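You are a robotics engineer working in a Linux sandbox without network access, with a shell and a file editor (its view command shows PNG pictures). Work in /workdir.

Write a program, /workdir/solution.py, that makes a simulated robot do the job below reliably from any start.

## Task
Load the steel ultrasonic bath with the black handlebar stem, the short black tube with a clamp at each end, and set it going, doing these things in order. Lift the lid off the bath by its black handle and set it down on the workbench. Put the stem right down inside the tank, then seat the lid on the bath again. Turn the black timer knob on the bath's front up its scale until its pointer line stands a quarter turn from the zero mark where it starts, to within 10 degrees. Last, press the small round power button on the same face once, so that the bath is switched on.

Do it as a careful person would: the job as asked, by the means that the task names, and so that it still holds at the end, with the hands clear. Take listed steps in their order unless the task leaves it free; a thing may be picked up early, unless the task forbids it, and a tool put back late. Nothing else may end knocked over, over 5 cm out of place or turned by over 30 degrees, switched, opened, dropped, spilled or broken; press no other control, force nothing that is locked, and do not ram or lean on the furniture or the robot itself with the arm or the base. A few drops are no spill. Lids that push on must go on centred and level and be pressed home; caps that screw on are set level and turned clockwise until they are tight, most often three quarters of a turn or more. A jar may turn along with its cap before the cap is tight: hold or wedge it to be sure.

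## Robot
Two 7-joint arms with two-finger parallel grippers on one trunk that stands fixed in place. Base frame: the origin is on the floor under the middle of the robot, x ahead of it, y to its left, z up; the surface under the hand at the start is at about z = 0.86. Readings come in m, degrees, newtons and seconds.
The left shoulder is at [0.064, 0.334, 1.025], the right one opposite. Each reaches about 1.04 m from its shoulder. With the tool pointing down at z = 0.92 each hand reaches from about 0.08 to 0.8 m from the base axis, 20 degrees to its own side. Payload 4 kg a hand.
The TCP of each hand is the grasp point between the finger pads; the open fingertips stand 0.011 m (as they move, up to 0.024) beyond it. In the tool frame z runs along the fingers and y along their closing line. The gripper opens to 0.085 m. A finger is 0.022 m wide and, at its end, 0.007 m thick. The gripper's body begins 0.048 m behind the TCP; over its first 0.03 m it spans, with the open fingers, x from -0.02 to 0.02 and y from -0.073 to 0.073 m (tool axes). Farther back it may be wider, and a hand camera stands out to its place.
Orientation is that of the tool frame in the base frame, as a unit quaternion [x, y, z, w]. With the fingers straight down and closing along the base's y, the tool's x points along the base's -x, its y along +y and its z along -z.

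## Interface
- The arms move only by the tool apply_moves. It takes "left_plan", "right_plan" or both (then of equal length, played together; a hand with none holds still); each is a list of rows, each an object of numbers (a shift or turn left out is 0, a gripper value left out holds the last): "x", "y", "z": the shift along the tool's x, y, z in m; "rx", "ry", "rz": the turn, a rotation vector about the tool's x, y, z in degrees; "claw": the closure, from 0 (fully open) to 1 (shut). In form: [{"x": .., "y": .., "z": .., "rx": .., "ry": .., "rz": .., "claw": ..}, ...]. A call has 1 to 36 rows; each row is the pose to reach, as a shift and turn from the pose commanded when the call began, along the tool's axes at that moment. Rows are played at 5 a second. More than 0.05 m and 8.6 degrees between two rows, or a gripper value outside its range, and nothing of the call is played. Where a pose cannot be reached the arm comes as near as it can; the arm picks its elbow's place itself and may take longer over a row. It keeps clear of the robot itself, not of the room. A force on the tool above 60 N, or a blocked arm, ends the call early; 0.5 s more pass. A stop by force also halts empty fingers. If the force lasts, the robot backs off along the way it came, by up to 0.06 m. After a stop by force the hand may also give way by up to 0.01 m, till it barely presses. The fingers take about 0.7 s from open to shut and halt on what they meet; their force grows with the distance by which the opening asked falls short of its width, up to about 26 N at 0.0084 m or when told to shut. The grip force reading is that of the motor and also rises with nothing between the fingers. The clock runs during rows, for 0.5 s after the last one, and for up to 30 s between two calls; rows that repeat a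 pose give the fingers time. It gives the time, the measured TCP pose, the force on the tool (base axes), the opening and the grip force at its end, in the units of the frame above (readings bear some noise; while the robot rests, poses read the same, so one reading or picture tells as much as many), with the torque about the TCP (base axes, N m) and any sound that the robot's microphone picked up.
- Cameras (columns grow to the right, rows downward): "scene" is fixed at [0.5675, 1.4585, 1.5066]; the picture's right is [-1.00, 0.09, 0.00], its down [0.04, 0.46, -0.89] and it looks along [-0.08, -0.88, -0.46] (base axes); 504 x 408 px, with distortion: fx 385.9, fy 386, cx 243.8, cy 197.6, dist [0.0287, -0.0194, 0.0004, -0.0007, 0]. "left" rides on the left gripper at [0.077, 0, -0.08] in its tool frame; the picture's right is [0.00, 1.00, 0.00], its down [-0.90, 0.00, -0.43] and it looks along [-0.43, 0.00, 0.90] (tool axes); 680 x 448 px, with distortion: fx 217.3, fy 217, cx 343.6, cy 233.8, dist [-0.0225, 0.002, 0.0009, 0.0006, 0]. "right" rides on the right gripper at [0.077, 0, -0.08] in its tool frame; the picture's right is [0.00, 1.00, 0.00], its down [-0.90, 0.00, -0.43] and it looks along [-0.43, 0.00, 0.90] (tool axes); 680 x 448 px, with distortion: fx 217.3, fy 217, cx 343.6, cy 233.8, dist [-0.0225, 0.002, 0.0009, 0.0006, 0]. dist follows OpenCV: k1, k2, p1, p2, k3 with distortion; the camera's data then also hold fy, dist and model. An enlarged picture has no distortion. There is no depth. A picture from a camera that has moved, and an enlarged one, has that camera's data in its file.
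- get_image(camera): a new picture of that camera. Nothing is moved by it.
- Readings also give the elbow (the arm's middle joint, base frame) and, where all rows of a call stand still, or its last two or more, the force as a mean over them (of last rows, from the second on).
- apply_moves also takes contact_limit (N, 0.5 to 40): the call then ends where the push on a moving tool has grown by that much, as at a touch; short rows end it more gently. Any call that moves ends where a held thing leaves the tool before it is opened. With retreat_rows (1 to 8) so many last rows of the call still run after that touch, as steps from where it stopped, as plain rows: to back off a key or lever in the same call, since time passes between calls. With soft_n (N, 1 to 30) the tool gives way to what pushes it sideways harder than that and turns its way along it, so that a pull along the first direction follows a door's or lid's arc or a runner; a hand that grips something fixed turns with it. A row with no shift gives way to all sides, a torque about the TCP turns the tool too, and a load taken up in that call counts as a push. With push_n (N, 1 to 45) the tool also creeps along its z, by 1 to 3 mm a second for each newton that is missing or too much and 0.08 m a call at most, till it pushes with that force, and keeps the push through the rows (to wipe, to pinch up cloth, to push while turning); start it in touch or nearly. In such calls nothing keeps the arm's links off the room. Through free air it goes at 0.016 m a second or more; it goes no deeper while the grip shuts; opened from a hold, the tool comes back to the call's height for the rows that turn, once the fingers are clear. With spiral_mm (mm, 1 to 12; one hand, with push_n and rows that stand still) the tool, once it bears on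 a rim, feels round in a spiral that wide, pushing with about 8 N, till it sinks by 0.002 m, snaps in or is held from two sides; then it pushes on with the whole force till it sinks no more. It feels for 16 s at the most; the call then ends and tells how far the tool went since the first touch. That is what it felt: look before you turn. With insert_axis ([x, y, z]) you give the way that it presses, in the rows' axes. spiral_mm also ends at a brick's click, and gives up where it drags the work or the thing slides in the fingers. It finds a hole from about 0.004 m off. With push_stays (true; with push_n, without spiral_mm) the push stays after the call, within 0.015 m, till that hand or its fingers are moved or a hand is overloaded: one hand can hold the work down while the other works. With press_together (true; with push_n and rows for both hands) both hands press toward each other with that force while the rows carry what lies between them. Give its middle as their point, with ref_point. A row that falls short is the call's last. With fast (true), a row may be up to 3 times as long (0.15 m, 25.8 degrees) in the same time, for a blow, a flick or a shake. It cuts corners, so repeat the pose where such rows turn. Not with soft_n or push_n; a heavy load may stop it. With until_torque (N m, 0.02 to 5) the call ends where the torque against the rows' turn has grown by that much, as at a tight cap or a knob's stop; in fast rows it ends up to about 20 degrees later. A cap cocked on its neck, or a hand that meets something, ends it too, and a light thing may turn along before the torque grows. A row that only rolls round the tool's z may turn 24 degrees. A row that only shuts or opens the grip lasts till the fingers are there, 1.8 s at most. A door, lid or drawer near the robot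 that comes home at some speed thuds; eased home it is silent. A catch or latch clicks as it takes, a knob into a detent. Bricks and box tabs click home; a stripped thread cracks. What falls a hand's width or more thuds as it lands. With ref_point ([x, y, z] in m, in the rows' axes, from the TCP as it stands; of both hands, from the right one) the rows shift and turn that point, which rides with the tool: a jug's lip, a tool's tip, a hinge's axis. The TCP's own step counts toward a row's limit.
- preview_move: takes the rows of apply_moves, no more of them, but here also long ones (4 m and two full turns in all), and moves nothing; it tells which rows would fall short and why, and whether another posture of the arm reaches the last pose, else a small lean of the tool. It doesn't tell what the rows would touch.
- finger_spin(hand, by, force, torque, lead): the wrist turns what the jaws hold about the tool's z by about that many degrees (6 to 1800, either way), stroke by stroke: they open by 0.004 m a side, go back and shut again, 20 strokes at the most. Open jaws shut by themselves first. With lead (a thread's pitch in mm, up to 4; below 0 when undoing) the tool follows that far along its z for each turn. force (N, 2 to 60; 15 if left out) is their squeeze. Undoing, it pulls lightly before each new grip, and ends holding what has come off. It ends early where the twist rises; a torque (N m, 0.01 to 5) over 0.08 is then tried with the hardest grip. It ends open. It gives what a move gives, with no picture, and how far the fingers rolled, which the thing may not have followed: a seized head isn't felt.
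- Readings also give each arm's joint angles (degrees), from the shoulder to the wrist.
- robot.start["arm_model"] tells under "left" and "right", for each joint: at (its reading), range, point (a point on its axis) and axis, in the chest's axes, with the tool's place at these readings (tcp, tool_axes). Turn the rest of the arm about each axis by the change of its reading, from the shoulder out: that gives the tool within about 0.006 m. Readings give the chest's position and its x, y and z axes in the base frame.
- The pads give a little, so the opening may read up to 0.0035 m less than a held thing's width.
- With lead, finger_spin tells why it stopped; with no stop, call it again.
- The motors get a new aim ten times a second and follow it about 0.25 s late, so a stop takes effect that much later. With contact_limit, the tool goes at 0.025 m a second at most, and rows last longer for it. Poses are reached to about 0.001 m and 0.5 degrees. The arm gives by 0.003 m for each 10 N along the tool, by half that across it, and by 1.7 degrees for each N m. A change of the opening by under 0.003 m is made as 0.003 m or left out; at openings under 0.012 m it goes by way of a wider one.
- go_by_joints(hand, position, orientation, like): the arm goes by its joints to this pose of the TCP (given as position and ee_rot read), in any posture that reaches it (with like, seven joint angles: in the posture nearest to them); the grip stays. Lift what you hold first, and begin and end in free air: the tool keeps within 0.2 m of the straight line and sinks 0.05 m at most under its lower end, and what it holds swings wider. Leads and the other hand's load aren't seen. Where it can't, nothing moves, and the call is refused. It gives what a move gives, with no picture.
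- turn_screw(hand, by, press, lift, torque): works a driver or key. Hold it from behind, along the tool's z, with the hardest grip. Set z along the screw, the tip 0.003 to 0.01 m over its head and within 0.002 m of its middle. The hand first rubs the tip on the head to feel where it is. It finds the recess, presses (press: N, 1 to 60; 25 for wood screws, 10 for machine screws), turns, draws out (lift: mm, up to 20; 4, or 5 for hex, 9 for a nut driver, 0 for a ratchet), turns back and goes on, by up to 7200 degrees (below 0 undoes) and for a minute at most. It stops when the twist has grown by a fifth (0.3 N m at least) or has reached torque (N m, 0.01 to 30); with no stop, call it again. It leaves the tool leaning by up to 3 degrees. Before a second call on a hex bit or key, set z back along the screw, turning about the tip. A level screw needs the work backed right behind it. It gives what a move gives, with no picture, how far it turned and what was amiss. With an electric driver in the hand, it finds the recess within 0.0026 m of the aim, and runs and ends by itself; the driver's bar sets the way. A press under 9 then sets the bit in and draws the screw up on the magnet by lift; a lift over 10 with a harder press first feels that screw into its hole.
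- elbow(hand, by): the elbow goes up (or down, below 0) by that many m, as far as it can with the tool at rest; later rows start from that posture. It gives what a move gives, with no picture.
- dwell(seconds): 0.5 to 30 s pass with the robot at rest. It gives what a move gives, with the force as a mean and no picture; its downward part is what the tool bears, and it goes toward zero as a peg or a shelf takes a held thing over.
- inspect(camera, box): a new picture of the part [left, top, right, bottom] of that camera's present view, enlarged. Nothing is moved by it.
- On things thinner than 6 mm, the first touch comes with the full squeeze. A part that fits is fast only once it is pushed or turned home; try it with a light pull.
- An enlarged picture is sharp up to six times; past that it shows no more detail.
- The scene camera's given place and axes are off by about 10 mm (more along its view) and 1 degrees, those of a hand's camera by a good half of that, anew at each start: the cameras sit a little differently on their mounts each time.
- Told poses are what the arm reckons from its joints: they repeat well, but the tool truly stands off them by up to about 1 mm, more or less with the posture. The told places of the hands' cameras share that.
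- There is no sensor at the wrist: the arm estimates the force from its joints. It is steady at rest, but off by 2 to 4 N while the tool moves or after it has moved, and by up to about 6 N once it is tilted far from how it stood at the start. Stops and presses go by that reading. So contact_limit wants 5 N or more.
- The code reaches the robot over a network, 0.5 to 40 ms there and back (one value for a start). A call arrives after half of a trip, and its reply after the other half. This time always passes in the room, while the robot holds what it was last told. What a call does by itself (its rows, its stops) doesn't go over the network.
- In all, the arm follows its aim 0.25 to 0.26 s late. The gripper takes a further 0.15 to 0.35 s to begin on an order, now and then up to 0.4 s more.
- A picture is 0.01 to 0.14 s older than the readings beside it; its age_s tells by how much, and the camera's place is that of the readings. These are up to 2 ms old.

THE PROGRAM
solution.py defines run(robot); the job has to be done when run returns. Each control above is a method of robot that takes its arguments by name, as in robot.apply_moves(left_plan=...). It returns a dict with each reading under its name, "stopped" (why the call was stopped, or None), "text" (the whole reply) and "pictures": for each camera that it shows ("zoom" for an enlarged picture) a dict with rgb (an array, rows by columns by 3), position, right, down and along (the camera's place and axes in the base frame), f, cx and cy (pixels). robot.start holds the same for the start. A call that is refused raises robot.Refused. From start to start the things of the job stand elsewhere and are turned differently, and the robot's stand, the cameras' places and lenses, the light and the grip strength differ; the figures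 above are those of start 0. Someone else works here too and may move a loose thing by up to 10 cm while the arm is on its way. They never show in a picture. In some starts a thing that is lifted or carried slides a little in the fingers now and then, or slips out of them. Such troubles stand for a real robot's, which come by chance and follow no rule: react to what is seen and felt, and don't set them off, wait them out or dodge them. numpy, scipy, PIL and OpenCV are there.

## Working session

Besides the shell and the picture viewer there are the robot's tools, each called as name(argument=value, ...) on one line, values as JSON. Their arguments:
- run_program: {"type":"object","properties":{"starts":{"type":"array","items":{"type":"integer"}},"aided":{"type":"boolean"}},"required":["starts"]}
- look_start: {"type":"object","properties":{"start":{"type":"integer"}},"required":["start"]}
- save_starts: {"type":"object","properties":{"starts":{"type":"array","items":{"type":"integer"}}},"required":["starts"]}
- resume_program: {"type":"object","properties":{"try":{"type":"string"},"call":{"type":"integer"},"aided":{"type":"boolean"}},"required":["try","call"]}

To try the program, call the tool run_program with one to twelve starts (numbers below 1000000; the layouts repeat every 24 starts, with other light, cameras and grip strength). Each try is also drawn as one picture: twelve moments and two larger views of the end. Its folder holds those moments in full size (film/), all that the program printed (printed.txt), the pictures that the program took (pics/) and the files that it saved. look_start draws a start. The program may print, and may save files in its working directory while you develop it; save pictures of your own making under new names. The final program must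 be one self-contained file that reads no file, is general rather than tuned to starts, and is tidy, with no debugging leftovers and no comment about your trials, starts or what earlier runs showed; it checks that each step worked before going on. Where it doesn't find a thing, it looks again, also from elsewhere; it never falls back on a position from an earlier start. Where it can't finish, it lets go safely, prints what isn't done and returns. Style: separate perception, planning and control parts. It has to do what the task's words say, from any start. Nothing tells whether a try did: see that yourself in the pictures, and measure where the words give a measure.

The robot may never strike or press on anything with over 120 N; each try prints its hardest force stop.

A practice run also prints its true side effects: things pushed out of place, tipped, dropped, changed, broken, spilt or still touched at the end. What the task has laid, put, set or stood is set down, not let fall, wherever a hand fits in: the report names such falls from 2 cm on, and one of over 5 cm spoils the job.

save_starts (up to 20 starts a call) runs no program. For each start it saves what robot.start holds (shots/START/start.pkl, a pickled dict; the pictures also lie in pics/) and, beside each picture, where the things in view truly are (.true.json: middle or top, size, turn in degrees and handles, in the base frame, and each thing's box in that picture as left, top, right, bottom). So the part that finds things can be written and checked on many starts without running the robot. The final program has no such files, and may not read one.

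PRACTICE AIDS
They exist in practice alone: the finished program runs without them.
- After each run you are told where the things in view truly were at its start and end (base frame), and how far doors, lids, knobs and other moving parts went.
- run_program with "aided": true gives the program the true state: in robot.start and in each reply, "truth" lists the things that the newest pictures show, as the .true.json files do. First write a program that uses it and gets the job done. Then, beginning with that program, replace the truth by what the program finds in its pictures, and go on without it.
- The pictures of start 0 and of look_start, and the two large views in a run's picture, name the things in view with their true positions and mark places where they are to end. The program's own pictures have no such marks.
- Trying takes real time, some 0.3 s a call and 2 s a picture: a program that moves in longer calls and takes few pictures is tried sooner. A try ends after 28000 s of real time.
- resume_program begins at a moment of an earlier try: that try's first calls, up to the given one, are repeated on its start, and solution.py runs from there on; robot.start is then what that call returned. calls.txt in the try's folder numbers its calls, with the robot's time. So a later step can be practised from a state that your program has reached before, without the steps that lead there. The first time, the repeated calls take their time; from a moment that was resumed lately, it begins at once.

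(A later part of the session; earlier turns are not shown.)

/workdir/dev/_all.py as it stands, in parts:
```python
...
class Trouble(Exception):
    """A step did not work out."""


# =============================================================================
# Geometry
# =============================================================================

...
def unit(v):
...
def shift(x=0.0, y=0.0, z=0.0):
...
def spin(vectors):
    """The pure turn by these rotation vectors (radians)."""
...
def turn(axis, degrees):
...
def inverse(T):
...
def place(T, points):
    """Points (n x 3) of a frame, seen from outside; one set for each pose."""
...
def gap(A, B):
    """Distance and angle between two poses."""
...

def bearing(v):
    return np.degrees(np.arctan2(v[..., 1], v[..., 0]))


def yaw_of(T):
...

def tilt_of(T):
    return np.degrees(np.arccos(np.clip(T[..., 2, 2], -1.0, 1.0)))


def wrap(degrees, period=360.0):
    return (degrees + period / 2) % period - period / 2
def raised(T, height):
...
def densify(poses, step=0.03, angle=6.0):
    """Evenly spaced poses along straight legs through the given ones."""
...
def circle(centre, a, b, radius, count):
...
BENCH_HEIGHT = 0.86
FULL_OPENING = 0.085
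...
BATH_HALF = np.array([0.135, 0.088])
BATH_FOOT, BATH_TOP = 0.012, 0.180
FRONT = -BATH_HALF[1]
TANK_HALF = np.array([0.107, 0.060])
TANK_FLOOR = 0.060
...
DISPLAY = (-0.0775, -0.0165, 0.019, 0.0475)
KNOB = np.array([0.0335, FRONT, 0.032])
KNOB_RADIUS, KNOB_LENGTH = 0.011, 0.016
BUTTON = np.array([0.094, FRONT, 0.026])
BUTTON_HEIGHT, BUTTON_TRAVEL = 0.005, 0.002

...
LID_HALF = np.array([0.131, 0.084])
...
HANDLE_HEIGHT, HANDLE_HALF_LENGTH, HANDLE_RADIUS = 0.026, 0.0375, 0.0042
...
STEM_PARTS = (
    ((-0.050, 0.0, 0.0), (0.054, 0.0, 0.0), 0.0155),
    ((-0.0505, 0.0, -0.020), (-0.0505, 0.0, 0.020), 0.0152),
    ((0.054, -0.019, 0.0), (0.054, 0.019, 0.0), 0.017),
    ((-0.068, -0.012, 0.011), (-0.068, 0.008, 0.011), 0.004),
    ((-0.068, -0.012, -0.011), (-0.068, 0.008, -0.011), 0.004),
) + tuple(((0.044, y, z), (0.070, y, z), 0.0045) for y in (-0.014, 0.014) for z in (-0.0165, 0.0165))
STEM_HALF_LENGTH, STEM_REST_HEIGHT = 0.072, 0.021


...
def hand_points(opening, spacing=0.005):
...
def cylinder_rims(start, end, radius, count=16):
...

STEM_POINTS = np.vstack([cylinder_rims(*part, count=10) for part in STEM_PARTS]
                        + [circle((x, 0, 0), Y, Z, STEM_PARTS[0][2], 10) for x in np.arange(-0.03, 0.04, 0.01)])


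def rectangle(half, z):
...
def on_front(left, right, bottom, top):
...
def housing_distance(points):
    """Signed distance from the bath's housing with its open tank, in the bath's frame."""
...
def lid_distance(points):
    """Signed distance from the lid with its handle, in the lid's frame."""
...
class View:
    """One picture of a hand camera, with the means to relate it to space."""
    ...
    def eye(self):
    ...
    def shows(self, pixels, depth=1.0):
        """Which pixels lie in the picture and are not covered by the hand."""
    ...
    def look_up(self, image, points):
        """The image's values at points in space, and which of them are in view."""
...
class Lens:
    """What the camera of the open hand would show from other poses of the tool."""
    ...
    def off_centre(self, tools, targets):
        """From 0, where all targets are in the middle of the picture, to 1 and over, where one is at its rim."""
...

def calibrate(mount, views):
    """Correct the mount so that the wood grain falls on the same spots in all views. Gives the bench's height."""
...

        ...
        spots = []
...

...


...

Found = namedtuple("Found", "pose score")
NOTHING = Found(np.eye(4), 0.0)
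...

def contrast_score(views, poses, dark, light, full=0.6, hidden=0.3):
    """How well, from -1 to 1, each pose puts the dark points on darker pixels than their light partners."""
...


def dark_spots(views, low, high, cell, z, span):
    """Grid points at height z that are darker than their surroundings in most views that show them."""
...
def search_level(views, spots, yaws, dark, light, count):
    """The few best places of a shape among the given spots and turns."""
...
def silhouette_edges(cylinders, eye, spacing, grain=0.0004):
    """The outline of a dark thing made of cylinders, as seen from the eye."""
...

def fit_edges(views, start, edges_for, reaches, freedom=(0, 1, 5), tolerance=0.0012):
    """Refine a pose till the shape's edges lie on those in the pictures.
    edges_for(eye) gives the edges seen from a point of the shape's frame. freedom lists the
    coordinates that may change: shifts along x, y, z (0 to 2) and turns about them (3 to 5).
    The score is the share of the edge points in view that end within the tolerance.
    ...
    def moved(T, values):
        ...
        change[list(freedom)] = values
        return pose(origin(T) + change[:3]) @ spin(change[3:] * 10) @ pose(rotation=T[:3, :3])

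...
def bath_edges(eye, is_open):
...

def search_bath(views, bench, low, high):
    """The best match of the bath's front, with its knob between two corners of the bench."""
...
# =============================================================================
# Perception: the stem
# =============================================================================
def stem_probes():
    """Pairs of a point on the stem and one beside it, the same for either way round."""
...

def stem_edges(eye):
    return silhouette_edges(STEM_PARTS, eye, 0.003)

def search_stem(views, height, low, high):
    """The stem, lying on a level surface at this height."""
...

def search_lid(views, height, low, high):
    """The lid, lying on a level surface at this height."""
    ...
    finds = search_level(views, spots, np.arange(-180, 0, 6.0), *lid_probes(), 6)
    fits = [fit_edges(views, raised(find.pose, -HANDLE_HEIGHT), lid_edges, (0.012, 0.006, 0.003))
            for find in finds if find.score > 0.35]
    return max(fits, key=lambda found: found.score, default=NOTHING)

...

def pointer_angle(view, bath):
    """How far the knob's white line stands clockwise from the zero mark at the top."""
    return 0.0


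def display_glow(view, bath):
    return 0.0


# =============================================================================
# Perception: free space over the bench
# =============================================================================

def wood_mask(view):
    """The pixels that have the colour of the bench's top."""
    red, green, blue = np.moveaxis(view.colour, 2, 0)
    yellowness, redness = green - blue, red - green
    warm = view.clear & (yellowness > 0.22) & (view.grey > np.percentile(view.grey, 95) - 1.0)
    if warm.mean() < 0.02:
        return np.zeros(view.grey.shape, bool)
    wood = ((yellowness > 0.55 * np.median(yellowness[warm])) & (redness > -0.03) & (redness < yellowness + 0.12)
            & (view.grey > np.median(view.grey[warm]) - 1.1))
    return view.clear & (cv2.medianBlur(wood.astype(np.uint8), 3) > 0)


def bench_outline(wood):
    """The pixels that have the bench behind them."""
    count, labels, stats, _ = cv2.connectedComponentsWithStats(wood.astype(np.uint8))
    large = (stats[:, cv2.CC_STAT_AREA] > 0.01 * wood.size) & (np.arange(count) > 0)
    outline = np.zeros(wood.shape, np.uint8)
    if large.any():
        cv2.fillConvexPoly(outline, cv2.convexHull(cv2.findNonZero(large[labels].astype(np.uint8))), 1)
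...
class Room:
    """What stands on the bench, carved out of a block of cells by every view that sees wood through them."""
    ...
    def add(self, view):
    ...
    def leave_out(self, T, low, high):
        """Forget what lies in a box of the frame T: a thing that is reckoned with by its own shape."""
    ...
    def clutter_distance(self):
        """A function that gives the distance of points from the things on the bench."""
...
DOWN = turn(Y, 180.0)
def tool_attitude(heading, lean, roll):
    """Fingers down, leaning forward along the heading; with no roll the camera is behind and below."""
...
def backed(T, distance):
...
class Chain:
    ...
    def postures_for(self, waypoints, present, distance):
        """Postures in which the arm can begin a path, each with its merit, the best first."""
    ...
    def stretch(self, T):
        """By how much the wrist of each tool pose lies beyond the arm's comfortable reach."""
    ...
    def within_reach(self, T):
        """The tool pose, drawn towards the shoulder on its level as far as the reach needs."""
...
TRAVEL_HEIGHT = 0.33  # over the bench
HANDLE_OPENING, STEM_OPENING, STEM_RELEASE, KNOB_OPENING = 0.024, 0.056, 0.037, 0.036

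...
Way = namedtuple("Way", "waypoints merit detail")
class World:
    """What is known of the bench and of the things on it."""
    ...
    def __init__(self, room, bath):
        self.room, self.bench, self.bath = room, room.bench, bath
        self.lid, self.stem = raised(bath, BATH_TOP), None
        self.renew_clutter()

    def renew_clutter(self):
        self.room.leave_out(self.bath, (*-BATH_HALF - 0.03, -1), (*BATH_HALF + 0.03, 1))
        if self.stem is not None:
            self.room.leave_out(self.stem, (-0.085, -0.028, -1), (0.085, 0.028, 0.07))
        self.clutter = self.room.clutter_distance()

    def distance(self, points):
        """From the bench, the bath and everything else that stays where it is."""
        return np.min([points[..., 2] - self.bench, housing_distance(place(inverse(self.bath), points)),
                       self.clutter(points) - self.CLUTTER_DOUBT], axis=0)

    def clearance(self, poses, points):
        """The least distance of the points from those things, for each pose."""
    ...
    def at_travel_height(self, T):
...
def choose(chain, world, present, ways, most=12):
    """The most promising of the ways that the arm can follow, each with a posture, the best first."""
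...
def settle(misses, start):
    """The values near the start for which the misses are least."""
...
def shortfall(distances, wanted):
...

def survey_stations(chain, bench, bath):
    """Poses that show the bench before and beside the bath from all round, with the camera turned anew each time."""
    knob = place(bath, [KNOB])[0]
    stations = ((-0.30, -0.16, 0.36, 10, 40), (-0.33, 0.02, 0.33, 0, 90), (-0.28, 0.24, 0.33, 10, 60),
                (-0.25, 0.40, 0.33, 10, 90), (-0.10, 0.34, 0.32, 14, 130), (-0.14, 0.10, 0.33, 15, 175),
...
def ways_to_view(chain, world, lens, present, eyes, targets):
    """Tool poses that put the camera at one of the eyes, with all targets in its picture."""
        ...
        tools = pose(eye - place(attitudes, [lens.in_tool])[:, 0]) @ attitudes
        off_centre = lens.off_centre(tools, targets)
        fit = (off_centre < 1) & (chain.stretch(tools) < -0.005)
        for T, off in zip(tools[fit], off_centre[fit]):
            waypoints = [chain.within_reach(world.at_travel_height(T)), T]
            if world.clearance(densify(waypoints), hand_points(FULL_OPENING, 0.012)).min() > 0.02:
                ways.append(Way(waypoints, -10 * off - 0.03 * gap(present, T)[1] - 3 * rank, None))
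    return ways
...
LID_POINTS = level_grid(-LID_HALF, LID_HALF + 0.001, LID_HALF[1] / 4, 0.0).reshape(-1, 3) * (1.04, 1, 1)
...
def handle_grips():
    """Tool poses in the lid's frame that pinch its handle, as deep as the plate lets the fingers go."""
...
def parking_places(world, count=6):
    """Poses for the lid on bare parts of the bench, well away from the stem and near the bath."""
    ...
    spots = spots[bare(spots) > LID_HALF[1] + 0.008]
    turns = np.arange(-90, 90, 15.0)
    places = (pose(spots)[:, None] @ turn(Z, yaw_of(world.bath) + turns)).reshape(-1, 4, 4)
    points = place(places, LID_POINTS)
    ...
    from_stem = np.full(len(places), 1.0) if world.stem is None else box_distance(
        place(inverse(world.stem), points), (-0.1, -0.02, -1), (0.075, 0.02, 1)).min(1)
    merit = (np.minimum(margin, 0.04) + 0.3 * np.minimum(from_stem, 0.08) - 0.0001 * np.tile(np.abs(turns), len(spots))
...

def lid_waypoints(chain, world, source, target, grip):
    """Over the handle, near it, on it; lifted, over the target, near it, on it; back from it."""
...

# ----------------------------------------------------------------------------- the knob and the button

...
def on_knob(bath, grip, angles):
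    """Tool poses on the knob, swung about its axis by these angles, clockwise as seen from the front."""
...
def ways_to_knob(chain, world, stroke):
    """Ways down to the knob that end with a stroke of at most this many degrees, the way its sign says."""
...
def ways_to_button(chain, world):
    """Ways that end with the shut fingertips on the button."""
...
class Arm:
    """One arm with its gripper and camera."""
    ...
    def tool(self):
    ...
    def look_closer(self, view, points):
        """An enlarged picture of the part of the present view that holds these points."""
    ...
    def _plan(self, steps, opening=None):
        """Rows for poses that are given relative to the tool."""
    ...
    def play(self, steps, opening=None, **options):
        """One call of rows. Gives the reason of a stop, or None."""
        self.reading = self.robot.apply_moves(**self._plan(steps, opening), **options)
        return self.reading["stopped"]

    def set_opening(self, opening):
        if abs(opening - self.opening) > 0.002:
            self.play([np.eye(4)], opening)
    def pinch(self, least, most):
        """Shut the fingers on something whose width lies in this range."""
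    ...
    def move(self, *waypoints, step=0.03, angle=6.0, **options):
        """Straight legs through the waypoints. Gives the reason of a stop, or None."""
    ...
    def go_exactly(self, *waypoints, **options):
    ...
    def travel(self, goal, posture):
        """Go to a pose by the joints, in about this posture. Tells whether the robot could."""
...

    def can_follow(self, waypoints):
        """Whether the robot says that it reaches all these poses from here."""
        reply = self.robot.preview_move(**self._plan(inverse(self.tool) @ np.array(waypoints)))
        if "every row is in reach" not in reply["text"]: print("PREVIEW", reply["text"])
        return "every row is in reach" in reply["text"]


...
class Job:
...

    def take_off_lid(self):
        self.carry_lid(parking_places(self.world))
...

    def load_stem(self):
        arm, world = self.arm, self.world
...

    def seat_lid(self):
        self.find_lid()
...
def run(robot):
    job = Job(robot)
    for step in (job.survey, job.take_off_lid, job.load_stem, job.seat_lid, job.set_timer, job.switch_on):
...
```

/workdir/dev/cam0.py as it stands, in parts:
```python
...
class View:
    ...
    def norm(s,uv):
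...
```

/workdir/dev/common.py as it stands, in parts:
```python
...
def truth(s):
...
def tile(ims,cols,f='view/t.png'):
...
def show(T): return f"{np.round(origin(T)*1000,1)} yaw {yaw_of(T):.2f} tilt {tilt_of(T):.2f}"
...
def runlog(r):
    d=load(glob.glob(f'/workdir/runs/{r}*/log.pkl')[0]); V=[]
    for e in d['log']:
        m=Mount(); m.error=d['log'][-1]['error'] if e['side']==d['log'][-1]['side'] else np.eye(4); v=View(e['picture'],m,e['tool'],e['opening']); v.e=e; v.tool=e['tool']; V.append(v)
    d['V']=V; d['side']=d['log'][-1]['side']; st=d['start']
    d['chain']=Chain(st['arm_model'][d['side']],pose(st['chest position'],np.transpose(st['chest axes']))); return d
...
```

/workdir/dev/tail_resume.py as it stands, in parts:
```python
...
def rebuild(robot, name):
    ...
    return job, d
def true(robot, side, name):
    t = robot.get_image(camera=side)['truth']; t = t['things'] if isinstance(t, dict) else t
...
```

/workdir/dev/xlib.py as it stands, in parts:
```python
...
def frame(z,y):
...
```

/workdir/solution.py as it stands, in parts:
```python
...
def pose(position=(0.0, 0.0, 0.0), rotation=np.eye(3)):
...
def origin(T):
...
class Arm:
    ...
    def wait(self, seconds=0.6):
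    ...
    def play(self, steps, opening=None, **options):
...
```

View /workdir/view/t.png

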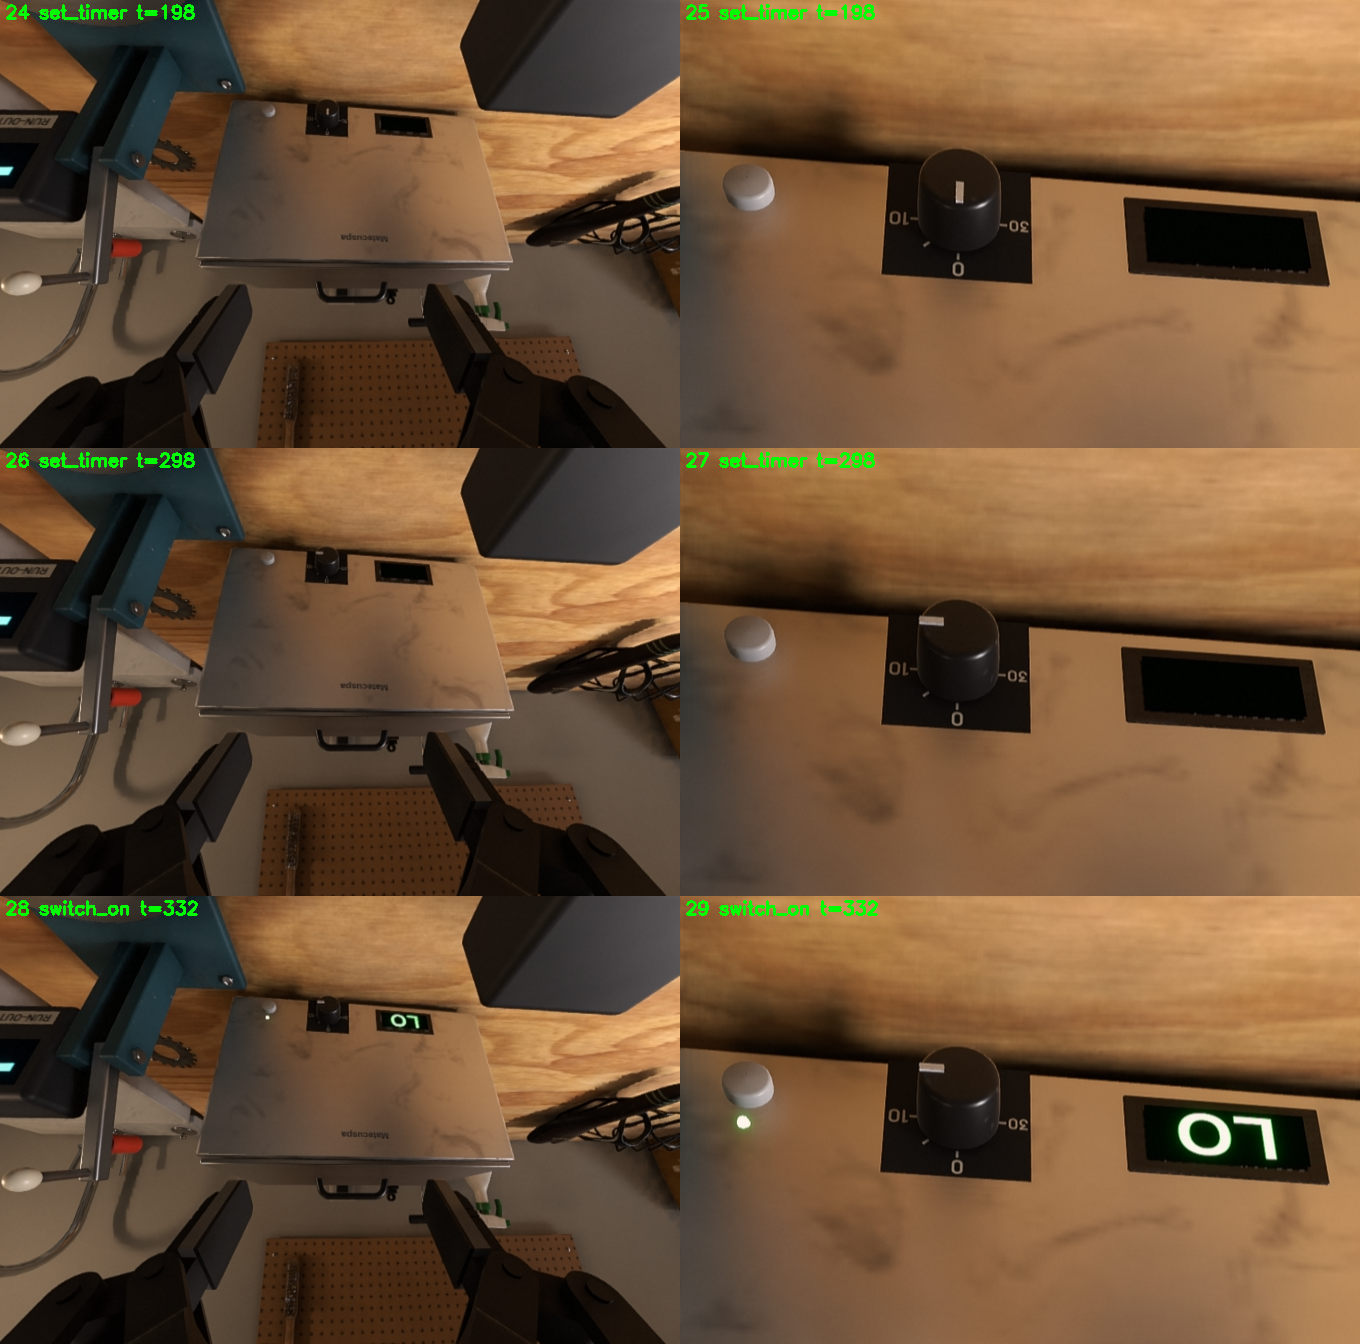

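```bash
cd /workdir/dev && cat > t_ptr.py <<'EOF'
from common import *
d=runlog('013'); V=d['V']; ims=[]
for i in (25,27,29):
    v=V[i]; f=fit_edges([v], d['bath'], lambda eye: bath_edges(eye, False), (0.005, 0.002, 0.001))
    print(f.score, show(inverse(d['bath'])@f.pose), place(inverse(d['bath']),[v.eye]))
    for L in (0.016,0.018,0.0):
        xs=np.linspace(-0.022,0.022,440); g=np.stack(np.broadcast_arrays(KNOB[0]+xs[None,:],FRONT-L,KNOB[2]-xs[:,None]),-1)
        im,_=v.look_up(v.rgb,place(f.pose,g.reshape(-1,3)).reshape(g.shape)); im=(255*(im/255.)**0.6).astype(np.uint8)
        cv2.circle(im,(220,220),110,(0,255,0),1); cv2.circle(im,(220,220),1,(0,255,0),1); ims.append(im)
tile(ims,3)
EOF
python t_ptr.py
```

```text
0.9814814814814815 [-1.7  0.2  0. ] yaw 0.77 tilt 0.00 [[ 0.03048526 -0.25901099  0.2192579 ]]
0.9629629629629629 [-1.9  0.4  0. ] yaw 0.85 tilt 0.00 [[ 0.02930555 -0.2586197   0.21800239]]
0.9907407407407407 [-2.4  0.4  0. ] yaw 0.83 tilt 0.00 [[ 0.02977847 -0.25863898  0.21893124]]
```

View /workdir/view/t.png

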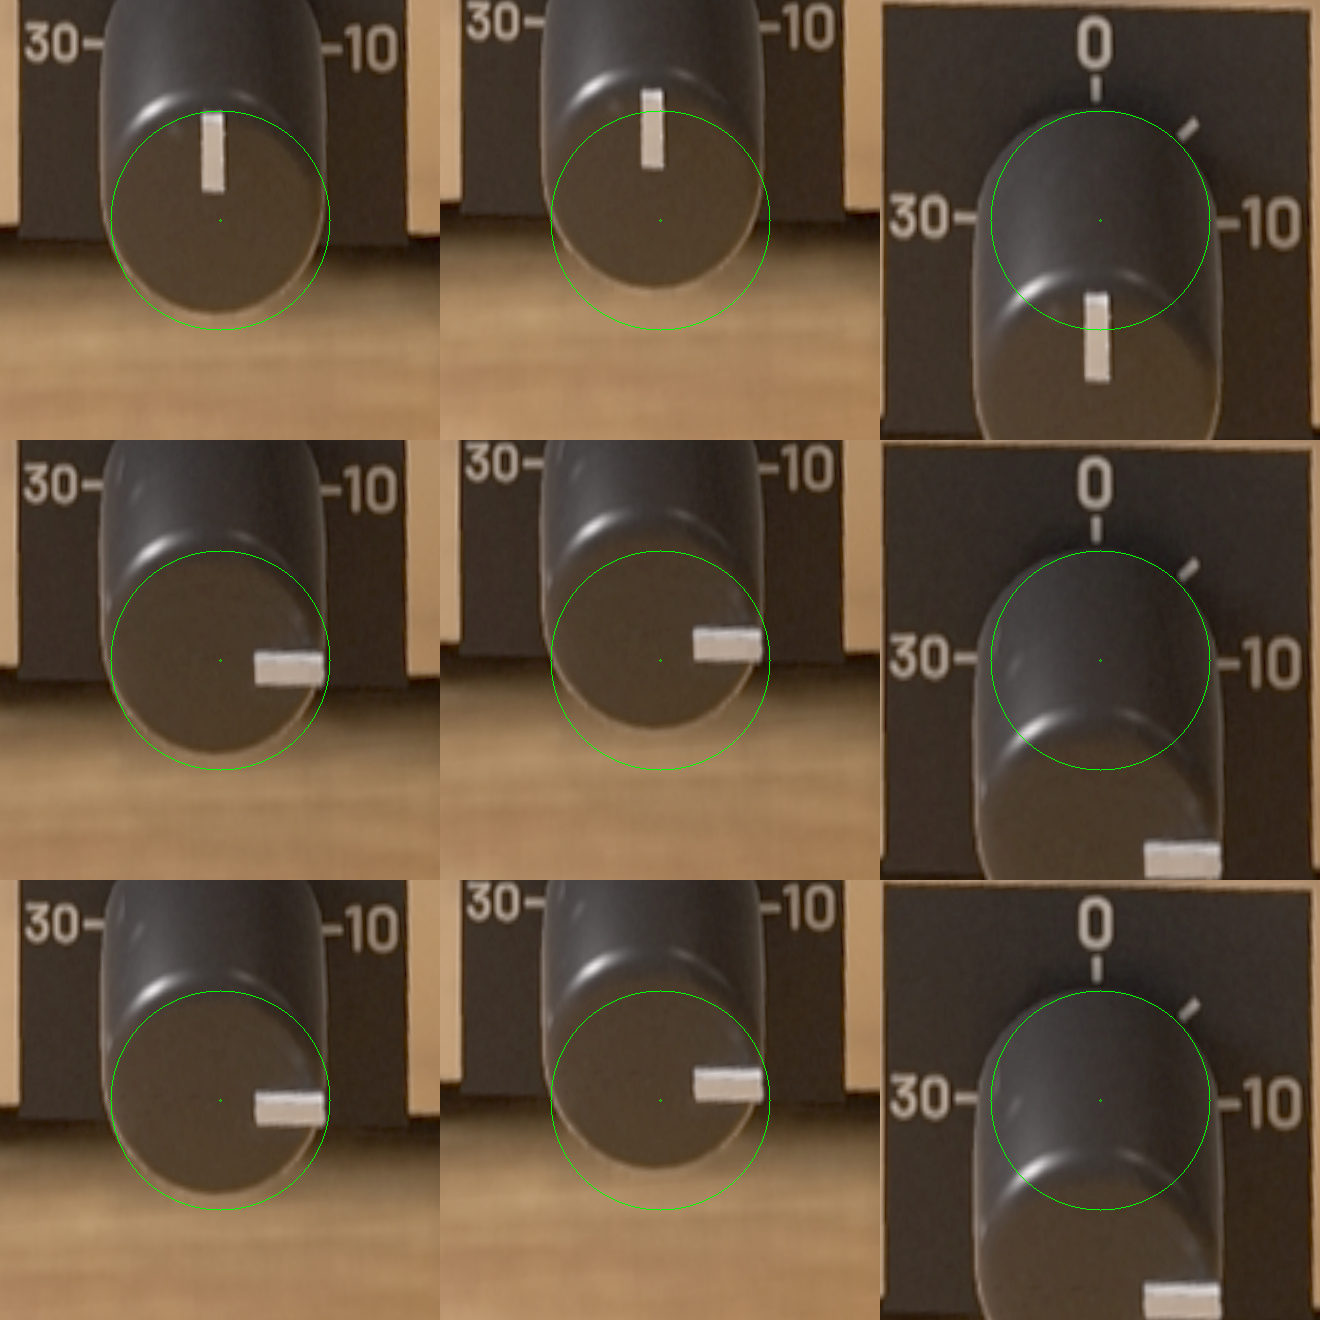

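```bash
cd /workdir/dev && cat > t_h.py <<'EOF'
from common import *
import collections
H=collections.defaultdict(list)
for s in range(24):
    for n,t in truth(s).items():
        if 'foot_top_z' in t: H[n].append((round(t['foot_top_z'][1]-0.86,3),tuple(t['size'])))
        elif 'centre' in t: H[n].append((round(t['centre'][2]-0.86,3),None))
for n,v in H.items(): print(n,len(v),max(v,key=lambda a:a[0]))
EOF
python t_h.py; cat x1.py; grep -n "" ../runs/014_start0/printed.txt | cut -c1-200 | tail -30
cat > x2.py <<'EOF'

def run(robot):
    job, d = rebuild(robot, '013'); arm, world = job.arm, job.world
    inward = world.bath[:3, 1]; ready = arm.tool; arm.wait(); f0 = arm.force
    for depth in np.arange(0.003, 0.0165, 0.001):
        arm.play([inverse(arm.tool) @ pose(depth * inward) @ ready] * 3)
        t = arm.reading.get('truth'); t = t['things'] if isinstance(t, dict) else t
        print(f"{depth*1000:.0f} at {(origin(arm.tool)-origin(ready))@inward*1000:.1f}", (arm.force - f0) @ world.bath[:3, :3], 'click' in arm.reading['text'], [(x['name'][-6:], x.get('now'), x['centre']) for x in t or [] if 'bath' in x['name'] and ('button' in x['name'] or x['name'].endswith('bath'))])
        if np.linalg.norm(arm.force - f0) > 16: break
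    arm.go(ready); print(arm.reading['text'][-60:], [k for k in arm.reading])
EOF
cd .. && cat src/*.py dev/tail_resume.py dev/x2.py > solution.py
```

```text
bath lid 24 (0.211, (0.262, 0.168, 0.031))
handlebar stem 24 (0.042, (0.144, 0.041, 0.042))
ultrasonic bath 24 (0.18, (0.27, 0.176, 0.18))
ultrasonic bath timer knob 24 (0.032, None)
ultrasonic bath power button 20 (0.026, None)
thickness gauge plunger 24 (0.15, None)
thickness gauge power button 24 (0.095, None)
nail brush 19 (0.034, (0.095, 0.036, 0.034))
feeler arm 15 (0.165, None)
brake rotor 7 (0.002, (0.179, 0.181, 0.002))
run-out handwheel 10 (0.035, None)
run-out zero button 2 (0.1, None)
glazed brake pad 1 (0.004, (0.044, 0.047, 0.004))
worn out brake pad 1 (0.004, (0.044, 0.047, 0.004))
sponge 1 (0.016, None)
brake pad box 1 (0.02, (0.067, 0.095, 0.02))
flap of the pad box marked OPENED 1 (0.019, None)
brake pad spring 1 (0.004, (0.04, 0.021, 0.004))
def run(robot):
    d = _pk.load(open('/workdir/runs/010_start0/log.pkl', 'rb')); robot.start = {**d['start'], **robot.start}
    arm = Arm(robot, 'right')
    def rep():
        t = true(robot, 'right', 'handlebar stem')
        return f"{np.round(1000*place(inverse(arm.tool), [t['centre']])[0])} {t['tilt']} w{arm.opening*1000:.1f}" if t else 'gone'
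    for i in range(16):
        t = true(robot, 'right', 'handlebar stem')
        if t is None or t['tilt'] > 5 or abs(t['centre'][2]-0.881) > 0.002: print('odd', t); break
        S = flat_pose(*t['centre'][:2], 0.881, t['yaw']); G = ring_grip(20, 180); on = S @ G
        home = flat_pose(0.33, -0.05, 0.881, -25) @ G
        arm.go_exactly(raised(on, 0.04)); arm.go_exactly(on); arm.set_opening(0); out = []
        for k, goal in enumerate((raised(on, 0.07), raised(home, 0.2), shift(0.1, 0.05, 0.2) @ home, raised(home, 0.03))):
            stop = arm.move(goal, step=0.015); out.append(rep())
            if stop: out.append(f"STOP {stop} z={arm.tool[2,3]:.3f} {arm.reading.get('heard')}"); break
        print(i, arm.reading['time_s'], ' | '.join(out))
        if not stop: arm.move(home, step=0.004)
        arm.set_opening(0.056); arm.go(raised(home, 0.12))
1:0 124.3 [36. -0. 21.] 0 w30.7 | [36.  0. 21.] 0 w30.7 | [36. -0. 21.] 0 w30.7 | [36. -0. 20.] 0 w30.7
2:1 135.2 [ 9. -3. 87.] 0 w0.0 | STOP stopped in row 5 (right hand): the held thing left the tool; the commanded pose is now the measured one z=0.960 None
3:2 152.2 [36. -0. 21.] 1 w30.7 | [36. -0. 21.] 0 w30.7 | [36.  0. 20.] 0 w30.7 | [36. -0. 20.] 0 w30.7
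4:3 173.1 [35. -0. 21.] 1 w30.7 | [35. -1. 21.] 1 w30.7 | [35. -1. 20.] 0 w30.7 | [35. -1. 21.] 0 w30.7
5:4 190.8 [36. -1. 21.] 0 w30.7 | [36. -0. 21.] 0 w30.7 | [36. -0. 21.] 0 w30.7 | [36. -0. 21.] 0 w30.7
6:5 210.8 [36.  0. 20.] 0 w30.7 | [36. -0. 20.] 1 w30.7 | [35.  1. 22.] 2 w30.7 | [35. -0. 22.] 3 w30.7
7:6 230.0 [37. -0. 21.] 0 w30.7 | [37. -0. 21.] 0 w30.7 | [37. -1. 22.] 0 w30.7 | [37.  0. 21.] 0 w30.7
8:7 250.7 [36.  0. 20.] 0 w30.7 | [36. -0. 21.] 1 w30.7 | [35. -0. 20.] 0 w30.7 | [36.  0. 20.] 0 w30.7
9:8 269.6 [36. -1. 21.] 0 w30.7 | [37.  0. 21.] 0 w30.7 | [37. -0. 21.] 0 w30.7 | [36. -1. 21.] 0 w30.7
10:9 287.9 [36. -0. 20.] 0 w30.7 | [36. -0. 21.] 0 w30.7 | [36. -0. 20.] 0 w30.7 | [36. -0. 21.] 0 w30.7
11:10 299.2 [10. -3. 87.] 0 w0.0 | STOP stopped in row 5 (right hand): the held thing left the tool; the commanded pose is now the measured one z=0.959 None
12:11 316.5 [35. -0. 21.] 0 w30.7 | [36.  0. 22.] 1 w30.7 | [35. -0. 21.] 0 w30.7 | [35.  0. 23.] 3 w30.7
13:12 331.0 [36. -0. 21.] 0 w30.7 | [-64.  15. 201.] 90 w0.0 | STOP stopped in row 9 (right hand): the held thing left the tool; the commanded pose is now the measured one z=1.089 thud
14:odd {'name': 'handlebar stem', 'centre': [0.295, -0.05, 0.878], 'size': [0.144, 0.041, 0.042], 'yaw': -59.0, 'tilt': 90, 'foot_top_z': [0.854, 0.903]}
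```

resume_program(try="013_start19", call=188, aided=true)

```text
start 19: the program ran to its end; ended at 337 s after 16 calls; force stops 0; side effects: none; picture: runs/015_start19/film.png
truly, at the start (base frame, m): bath lid middle [0.667, -0.297, 1.056], turned -92.0 degrees; plywood workbench top [0.65, 0.45, 0.86], turned -90.0 degrees; handlebar stem middle [0.319, -0.028, 0.881], turned -110.0 degrees; ultrasonic bath middle [0.668, -0.297, 0.95], turned -92.0 degrees; ultrasonic bath timer knob middle [0.571, -0.327, 0.892], turned to 0.0 degrees (shut 0.0, open 270.0); ultrasonic bath power button middle [0.574, -0.388, 0.886], slid to -0.0 (shut 0.0, open 0.002); thickness gauge plunger middle [0.4, -0.22, 1.01], slid to -0.0 (shut 0.0, open 0.03); thickness gauge power button middle [0.38, -0.242, 0.955], slid to -0.0 (shut 0.0, open 0.003); feeler arm middle [0.551, -0.48, 1.025], turned to 105.0 degrees (shut -3.0, open 105.0); run-out handwheel middle [0.367, -0.484, 0.895], turned to 60.0 degrees (shut 0.0, open 360.0); run-out zero button middle [0.52, -0.588, 0.96], slid to -0.0 (shut 0.0, open 0.003)
truly, at the end (base frame, m): bath lid middle [0.668, -0.297, 1.056], turned -92.0 degrees; plywood workbench top [0.65, 0.45, 0.86], turned -90.0 degrees; handlebar stem middle [0.662, -0.289, 0.941], turned -84.0 degrees; ultrasonic bath middle [0.669, -0.297, 0.95], turned -92.0 degrees; ultrasonic bath timer knob middle [0.571, -0.327, 0.892], turned to 89.6 degrees (shut 0.0, open 270.0); ultrasonic bath power button middle [0.575, -0.388, 0.886], slid to -0.0 (shut 0.0, open 0.002); feeler arm middle [0.551, -0.48, 1.025], turned to 105.0 degrees (shut -3.0, open 105.0); rags drawer middle [0.436, -0.311, 0.746], slid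 to 0.0 (shut 0.0, open 0.36); run-out handwheel middle [0.367, -0.484, 0.895], turned to 60.0 degrees (shut 0.0, open 360.0); run-out zero button middle [0.52, -0.588, 0.96], slid to -0.0 (shut 0.0, open 0.003); thickness gauge power button middle [0.38, -0.242, 0.955], slid to -0.0 (shut 0.0, open 0.003); greasy sprocket middle [0.68, -0.57, 0.861], turned -90.0 degrees; thickness gauge plunger middle [0.4, -0.22, 1.01], slid to -0.0 (shut 0.0, open 0.03); glazed brake pad middle [0.4, 0.52, 0.862], turned -90.0 degrees; worn out brake pad middle [0.4, 0.45, 0.862], turned -90.0 degrees; nail brush middle [0.3, 0.35, 0.877], turned 0.0 degrees
truly, parts that move: ultrasonic bath timer knob turns from 0 (shut) to 270 (open) degrees: 0 at the start, 0 to 89.6 on the way, 89.6 at the end; ultrasonic bath power button slides from 0 (shut) to 2 (open) mm: -0 at the start, -0 to 2 on the way, -0 at the end; thickness gauge plunger slides from 0 (shut) to 30 (open) mm: -0 at the start, -0 to -0 on the way, -0 at the end; thickness gauge power button slides from 0 (shut) to 3 (open) mm: -0 at the start, -0 to -0 on the way, -0 at the end; feeler arm turns from -3 (shut) to 105 (open) degrees: 105 at the start, 105 to 105 on the way, 105 at the end; run-out handwheel turns from 0 (shut) to 360 (open) degrees: 60 at the start, 60 to 60 on the way, 60 at the end; run-out zero button slides from 0 (shut) to 3 (open) mm: -0 at the start, -0 to -0 on the way, -0 at the end; rags drawer slides from 0 (shut) to 360 (open) mm: 0 at the start, 0 to 0 on the way, 0 at the end
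3 at 2.7 [ 0.9252 -0.7707  0.1   ] False [('c bath', None, [0.668, -0.297, 0.95]), ('button', -0.0, [0.574, -0.388, 0.886])]
4 at 4.0 [ 0.6125 -0.3805 -0.1   ] False [('c bath', None, [0.668, -0.297, 0.95]), ('button', -0.0, [0.574, -0.388, 0.886])]
5 at 5.6 [ 0.0418 -1.2993  0.5   ] False [('c bath', None, [0.668, -0.297, 0.95]), ('button', -0.0, [0.574, -0.388, 0.886])]
6 at 6.0 [-0.3516 -1.5121  0.2   ] False [('c bath', None, [0.668, -0.297, 0.95]), ('button', -0.0, [0.574, -0.388, 0.886])]
7 at 6.9 [-1.0705 -0.9349  0.1   ] False [('c bath', None, [0.668, -0.297, 0.95]), ('button', -0.0, [0.574, -0.388, 0.886])]
8 at 8.3 [-1.4703 -0.9477  0.6   ] False [('c bath', None, [0.668, -0.297, 0.95]), ('button', -0.0, [0.574, -0.388, 0.886])]
9 at 8.9 [-0.5515 -1.5185  0.3   ] False [('c bath', None, [0.668, -0.297, 0.95]), ('button', -0.0, [0.574, -0.388, 0.886])]
10 at 9.5 [-1.2415 -1.8409  0.2   ] False [('c bath', None, [0.668, -0.297, 0.95]), ('button', -0.0, [0.574, -0.388, 0.886])]
11 at 11.0 [-1.5381 -1.9504  0.1   ] False [('c bath', None, [0.668, -0.297, 0.95]), ('button', 0.0002, [0.575, -0.388, 0.886])]
12 at 12.0 [ 0.7639 -1.9765 -0.1   ] True [('c bath', None, [0.668, -0.297, 0.95]), ('button', 0.001, [0.575, -0.388, 0.886])]
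13 at 12.7 [ 0.896  -2.9727  0.    ] False [('c bath', None, [0.668, -0.297, 0.95]), ('button', 0.0015, [0.576, -0.388, 0.886])]
14 at 13.4 [ 0.5091 -3.3854  0.8   ] False [('c bath', None, [0.668, -0.297, 0.95]), ('button', 0.002, [0.576, -0.388, 0.886])]
15 at 14.0 [-0.3972 -6.316   2.    ] False [('c bath', None, [0.668, -0.297, 0.95]), ('button', 0.002, [0.576, -0.388, 0.886])]
16 at 14.4 [-1.4099 -9.05    2.6   ] False [('c bath', None, [0.668, -0.297, 0.95]), ('button', 0.002, [0.577, -0.388, 0.886])]
st axes: [[1.0, 0.0, 0.0], [0.0, 1.0, 0.0], [0.0, 0.0, 1.0]] ['stopped', 'text', 'time_s', 'left_position', 'left_ee_rot', 'left_force', 'left_moment', 'left_width', 'left_grip_force', 'left_joint angles', 'left_elbow', 'right_position', 'right_ee_rot', 'right_force', 'right_moment', 'right_width', 'right_grip_force', 'right_joint angles', 'right_elbow', "right joints allow a turn about the tool's z of", 'chest position', 'chest axes', 'truth', 'pictures']
```

```bash
cd /workdir && cp -r src src_v1 && python - <<'EOF'
import re
def sub(f, a, b):
    s=open(f).read(); assert s.count(a)==1,(f,a,s.count(a)); open(f,'w').write(s.replace(a,b))

# ---- base
sub('src/10_base.py','''    """A step did not work out."""
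''','''    """A step did not work out."""


class BathMoved(Trouble):
    """The pictures do not show the bath where it was."""
''')
sub('src/10_base.py','''def bearing(v):''','''def displacement(A, B, points):
    """The farthest that any of a thing's points lies apart between two of its poses."""
    return np.linalg.norm(place(A, points) - place(B, points), axis=-1).max()


def bearing(v):''')
sub('src/10_base.py','''def tilt_of(T):
    return np.degrees(np.arccos(np.clip(T[..., 2, 2], -1.0, 1.0)))


''','''def tilt_of(T):
    return np.degrees(np.arccos(np.clip(T[..., 2, 2], -1.0, 1.0)))


''')

# ---- shapes
sub('src/20_shapes.py','''BUTTON_HEIGHT, BUTTON_TRAVEL = 0.005, 0.002''','''BUTTON_HEIGHT = 0.005''')
sub('src/20_shapes.py','''STEM_HALF_LENGTH, STEM_REST_HEIGHT = 0.072, 0.021
''','')
sub('src/20_shapes.py','''STEM_POINTS = np.vstack([cylinder_rims(*part, count=10) for part in STEM_PARTS]
                        + [circle((x, 0, 0), Y, Z, STEM_PARTS[0][2], 10) for x in np.arange(-0.03, 0.04, 0.01)])
''','''class StemShape:
    """The stem as it lies: rolled about its length, with its middle this high and its steerer end this wide."""

    def __init__(self, roll, height, width):
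        self.height, self.width = height, width
        self.parts = [(*place(turn(X, roll), ends), radius) for *ends, radius in STEM_PARTS]
        tube = [circle((x, 0, 0), Y, Z, STEM_PARTS[0][2], 10) for x in np.arange(-0.03, 0.04, 0.01)]
        self.points = np.vstack([cylinder_rims(*part, count=10) for part in self.parts] + tube)


STEM_SHAPES = (StemShape(0, 0.021, 0.031), StemShape(90, 0.018, 0.040))
Stem = namedtuple("Stem", "pose shape")
''')

# ---- matching
sub('src/40_match.py','''def fit_edges(views, start, edges_for, reaches, freedom=(0, 1, 5), tolerance=0.0012):''',
 '''def fit_edges(views, start, edges_for, reaches, freedom=(0, 1, 5), tolerance=0.0012, axes=np.eye(3)):''')
sub('src/40_match.py','''    coordinates that may change: shifts along x, y, z (0 to 2) and turns about them (3 to 5).''',
 '''    coordinates that may change: shifts along the axes (0 to 2) and turns about them (3 to 5).''')
sub('src/40_match.py','''        return pose(origin(T) + change[:3]) @ spin(change[3:] * 10) @ pose(rotation=T[:3, :3])''',
 '''        return pose(origin(T) + axes @ change[:3]) @ spin(axes @ change[3:] * 10) @ pose(rotation=T[:3, :3])''')
sub('src/40_match.py','''def contrast_score(''','''def best_of(finds):
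    return max(finds, key=lambda found: found.score, default=NOTHING)


def contrast_score(''')
sub('src/40_match.py','''Found = namedtuple("Found", "pose score")''','''Found = namedtuple("Found", "pose score shape", defaults=[None])''')

s=open('src/50_things.py').read()
a=s.index('def stem_edges'); b=s.index('# =============================================================================\n# Perception: the lid')
s=s[:a]+'''def fit_stem(views, start, shape, reaches=(0.008, 0.004, 0.003), **options):
    found = fit_edges(views, start, lambda eye: silhouette_edges(shape.parts, eye, 0.003), reaches, **options)
    return found._replace(shape=shape)


def search_stem(views, height, low, high):
    """The stem, lying on a level surface at this height."""
    spots = dark_spots(views, low, high, 0.006, height + 0.02, 0.07)
    finds = search_level(views, spots, np.arange(0, 180, 10.0), *stem_probes(), 6)
    return best_of(fit_stem(views, raised(find.pose, shape.height - 0.02) @ turn(Z, flip), shape)
                   for find in finds[:2] if find.score > 0.6 for shape, flip in product(STEM_SHAPES, (0, 180)))


def fit_held_stem(view, tool, grip, shape):
    """The stem between the fingers, where it may have slid and swung down."""
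    downward = np.sign((tool @ inverse(grip))[:3, 1] @ tool[:3, 1])
    return best_of(fit_stem([view], tool @ turn(Y, downward * swing) @ inverse(grip), shape,
                            freedom=(0, 1, 2, 4, 5), tolerance=0.0015, axes=tool[:3, :3]) for swing in (0, 10, 20))


def lies_in_tank(stem, bath):
    points = place(inverse(bath) @ stem.pose, stem.shape.points)
    return np.all(np.abs(points[:, :2]) < TANK_HALF + 0.008) and points[:, 2].max() < BATH_TOP - 0.02


'''+s[b:]
s=s.replace('''    fits = [fit_edges(views, raised(find.pose, -HANDLE_HEIGHT), lid_edges, (0.012, 0.006, 0.003))
            for find in finds if find.score > 0.35]
    return max(fits, key=lambda found: found.score, default=NOTHING)''','''    return best_of(fit_edges(views, raised(find.pose, -HANDLE_HEIGHT), lid_edges, (0.012, 0.006, 0.003))
                   for find in finds if find.score > 0.35)''')
a=s.index('def pointer_angle')
s=s[:a]+'''def pointer_angle(view, bath):
    """How far the knob's white line stands clockwise from the zero mark at the top; None if no line shows."""
    across, outward = np.linspace(-0.003, 0.003, 13), np.linspace(0.0045, 0.0095, 6)
    strip = np.stack(np.broadcast_arrays(across, 0.0, outward[:, None]), -1).reshape(-1, 3)
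    offsets = np.arange(-0.002, 0.0021, 0.001)
    centres = bath @ pose(KNOB - KNOB_LENGTH * Y) @ shift(offsets[:, None], 0.0, offsets)
    guesses = (centres[:, :, None] @ turn(Y, np.arange(0, 360, 4.0))).reshape(-1, 4, 4)
    grey, seen = view.look_up(view.grey, place(guesses, strip))
    grey = grey.reshape(len(guesses), len(outward), len(across))
    beside = np.maximum(grey[..., 0], grey[..., -1])
    contrast = (grey[..., 5:8].mean(-1) - beside).min(-1) * seen.all(-1)
    best = np.argmax(contrast)
    if contrast[best] < 0.35:
        return None
    weights = np.maximum(np.exp(grey[best]) - 1.3 * np.exp(beside[best])[:, None], 1e-6)
    drift = np.polyfit(outward, weights @ across / weights.sum(1), 1)[0]
    x, _, z = (inverse(bath) @ guesses[best])[:3, :3] @ (drift, 0, 1)
    return float(wrap(np.degrees(np.arctan2(x, z)) - 135) + 135)


def display_is_lit(view, bath):
    """Whether green letters glow in the display."""
    left, right, bottom, top = DISPLAY
    points = [(x, FRONT, z) for x in np.linspace(left + 0.007, right - 0.007, 48)
              for z in np.linspace(bottom + 0.006, top - 0.006, 16)]
    red, green, _ = view.look_up(view.colour, place(bath, points))[0].T
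    glowing = (green > np.percentile(green, 20) + 1.0) & (green > np.log(90)) & (green > red - 0.03)
    return glowing.mean() > 0.06


'''
open('src/50_things.py','w').write(s)

# ---- planning
f='src/65_plan.py'
sub(f,'''HANDLE_OPENING, STEM_OPENING, STEM_RELEASE, KNOB_OPENING = 0.024, 0.056, 0.037, 0.036''','''HANDLE_OPENING, KNOB_OPENING = 0.024, 0.036
RELEASE_PLAY = 0.006  # by how much the fingers open in the tank''')
sub(f,'''        self.room, self.bench, self.bath = room, room.bench, bath
        self.lid, self.stem = raised(bath, BATH_TOP), None
        self.renew_clutter()

    def renew_clutter(self):
        self.room.leave_out(self.bath, (*-BATH_HALF - 0.03, -1), (*BATH_HALF + 0.03, 1))
        if self.stem is not None:
            self.room.leave_out(self.stem, (-0.085, -0.028, -1), (0.085, 0.028, 0.07))
        self.clutter = self.room.clutter_distance()
''','''        self.room, self.bench, self.bath = room, room.bench, bath
        self.lid, self.stem = self.seat, None
        self.blocked = []  # spots where something was in the way of the lid
        room.leave_out(bath, (*-BATH_HALF - 0.03, -1), (*BATH_HALF + 0.03, 1))
        self.clutter = room.clutter_distance()

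    @property
    def seat(self):
        return raised(self.bath, BATH_TOP)

    def note_stem(self, found):
        if self.stem is None:
            self.room.leave_out(found.pose, (-0.085, -0.028, -1), (0.085, 0.028, 0.07))
            self.clutter = self.room.clutter_distance()
        self.stem = Stem(found.pose, found.shape)
''')
sub(f,'''def survey_stations(chain, bench, bath):
    """Poses that show the bench before and beside the bath from all round, with the camera turned anew each time."""
    knob = place(bath, [KNOB])[0]
''','''def survey_stations(chain, bench, knob):
    """Poses that show the bench before and beside the knob from all round, with the camera turned anew each time."""
''')
sub(f,'''        off_centre = lens.off_centre(tools, targets)
''','''        off_centre = lens.off_centre(tools, targets)
        hidden = np.mean(world.clutter(np.linspace(eye, targets, 30)[:-3]).min(0) < 0)
''')
sub(f,'''-10 * off - 0.03 * gap(present, T)[1] - 3 * rank, None))''','''-10 * off - 0.03 * gap(present, T)[1] - 3 * rank - 30 * hidden, rank))''')
sub(f,'''    turns = np.arange(-90, 90, 15.0)
''','''    for blocked in world.blocked:
        spots = spots[np.linalg.norm(spots - blocked, axis=1) > 0.1]
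    turns = np.arange(-75, 76, 15.0)
''')
sub(f,'''place(inverse(world.stem), points), (-0.1''','''place(inverse(world.stem.pose), points), (-0.1''')
s=open(f).read()
a=s.index('def lid_waypoints'); b=s.index('# ----------------------------------------------------------------------------- the knob and the button')
s=s[:a]+'''def lid_path(world, source, target):
    """The lid lifted, over the target and close to it, as low as the things between allow; and its clearance."""
    lowest = max(source[2, 3], target[2, 3]) + (0.03 if gap(source, target)[0] > 0.03 else 0.012)
    paths = []
    for extra in (0.0, 0.025, 0.05, 0.08):
        path = [raised(T, lowest + extra - T[2, 3]) for T in (source, target)] + [raised(target, 0.012)]
        clearance = world.clutter(place(densify(path, 0.02), LID_POINTS)).min()
        paths.append((min(clearance, 0.025) - 0.05 * extra, path))
    clearance, path = max(paths, key=lambda option: option[0])
    return path, clearance


def lid_waypoints(chain, world, source, path, target, grip):
    """Over the handle, near it, on it; along the lid's path, on the target and back from it."""
    near = backed(source @ grip, 0.05)
    return [chain.within_reach(world.at_travel_height(near)), near,
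            *(T @ grip for T in (source, *path, target)), backed(target @ grip, 0.05)]


def ways_for_lid(chain, world, source, targets):
    """Ways to carry the lid from the source to one of the targets, of which the first are the better."""
    ways = []
    grips = handle_grips()
    depth = -np.linalg.norm(origin(grips) - (0, 0, HANDLE_HEIGHT), axis=1)
    for rank, target in enumerate(targets):
        path, lid_clearance = lid_path(world, source, target)
        reachable = np.all([chain.stretch(T @ grips) < 0 for T in (source, *path)], axis=0)
        for i in sorted(np.flatnonzero(reachable), key=lambda i: -depth[i])[:8]:
            waypoints = lid_waypoints(chain, world, source, path, target, grips[i])
            clearance = world.clearance(densify(waypoints, 0.05, 15), hand_points(HANDLE_OPENING, 0.012)).min()
            if clearance > 0.002:
                ways.append(Way(waypoints, 1500 * depth[i] + 1000 * lid_clearance - 3 * rank, (path, target, grips[i])))
    return ways


# ----------------------------------------------------------------------------- the stem

def stem_grip(pitch, flip):
    """The tool in the stem's frame, gripping it next to the steerer clamp and pointing towards the other end."""
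    return backed(shift(x=-0.038) @ turn(Y, -pitch) @ DOWN @ turn(Z, flip), 0.008)


def ways_to_stem(chain, world, stem):
    """Over the stem, near it, on it."""
    ways = []
    for pitch, flip, play in product((25, 15, 35, 5, 45, -5), (0, 180), (0.025, 0.013)):
        grip, opening = stem_grip(pitch, flip), stem.shape.width + play
        on = stem.pose @ grip
        for near in (backed(on, 0.07), raised(on, 0.07)):
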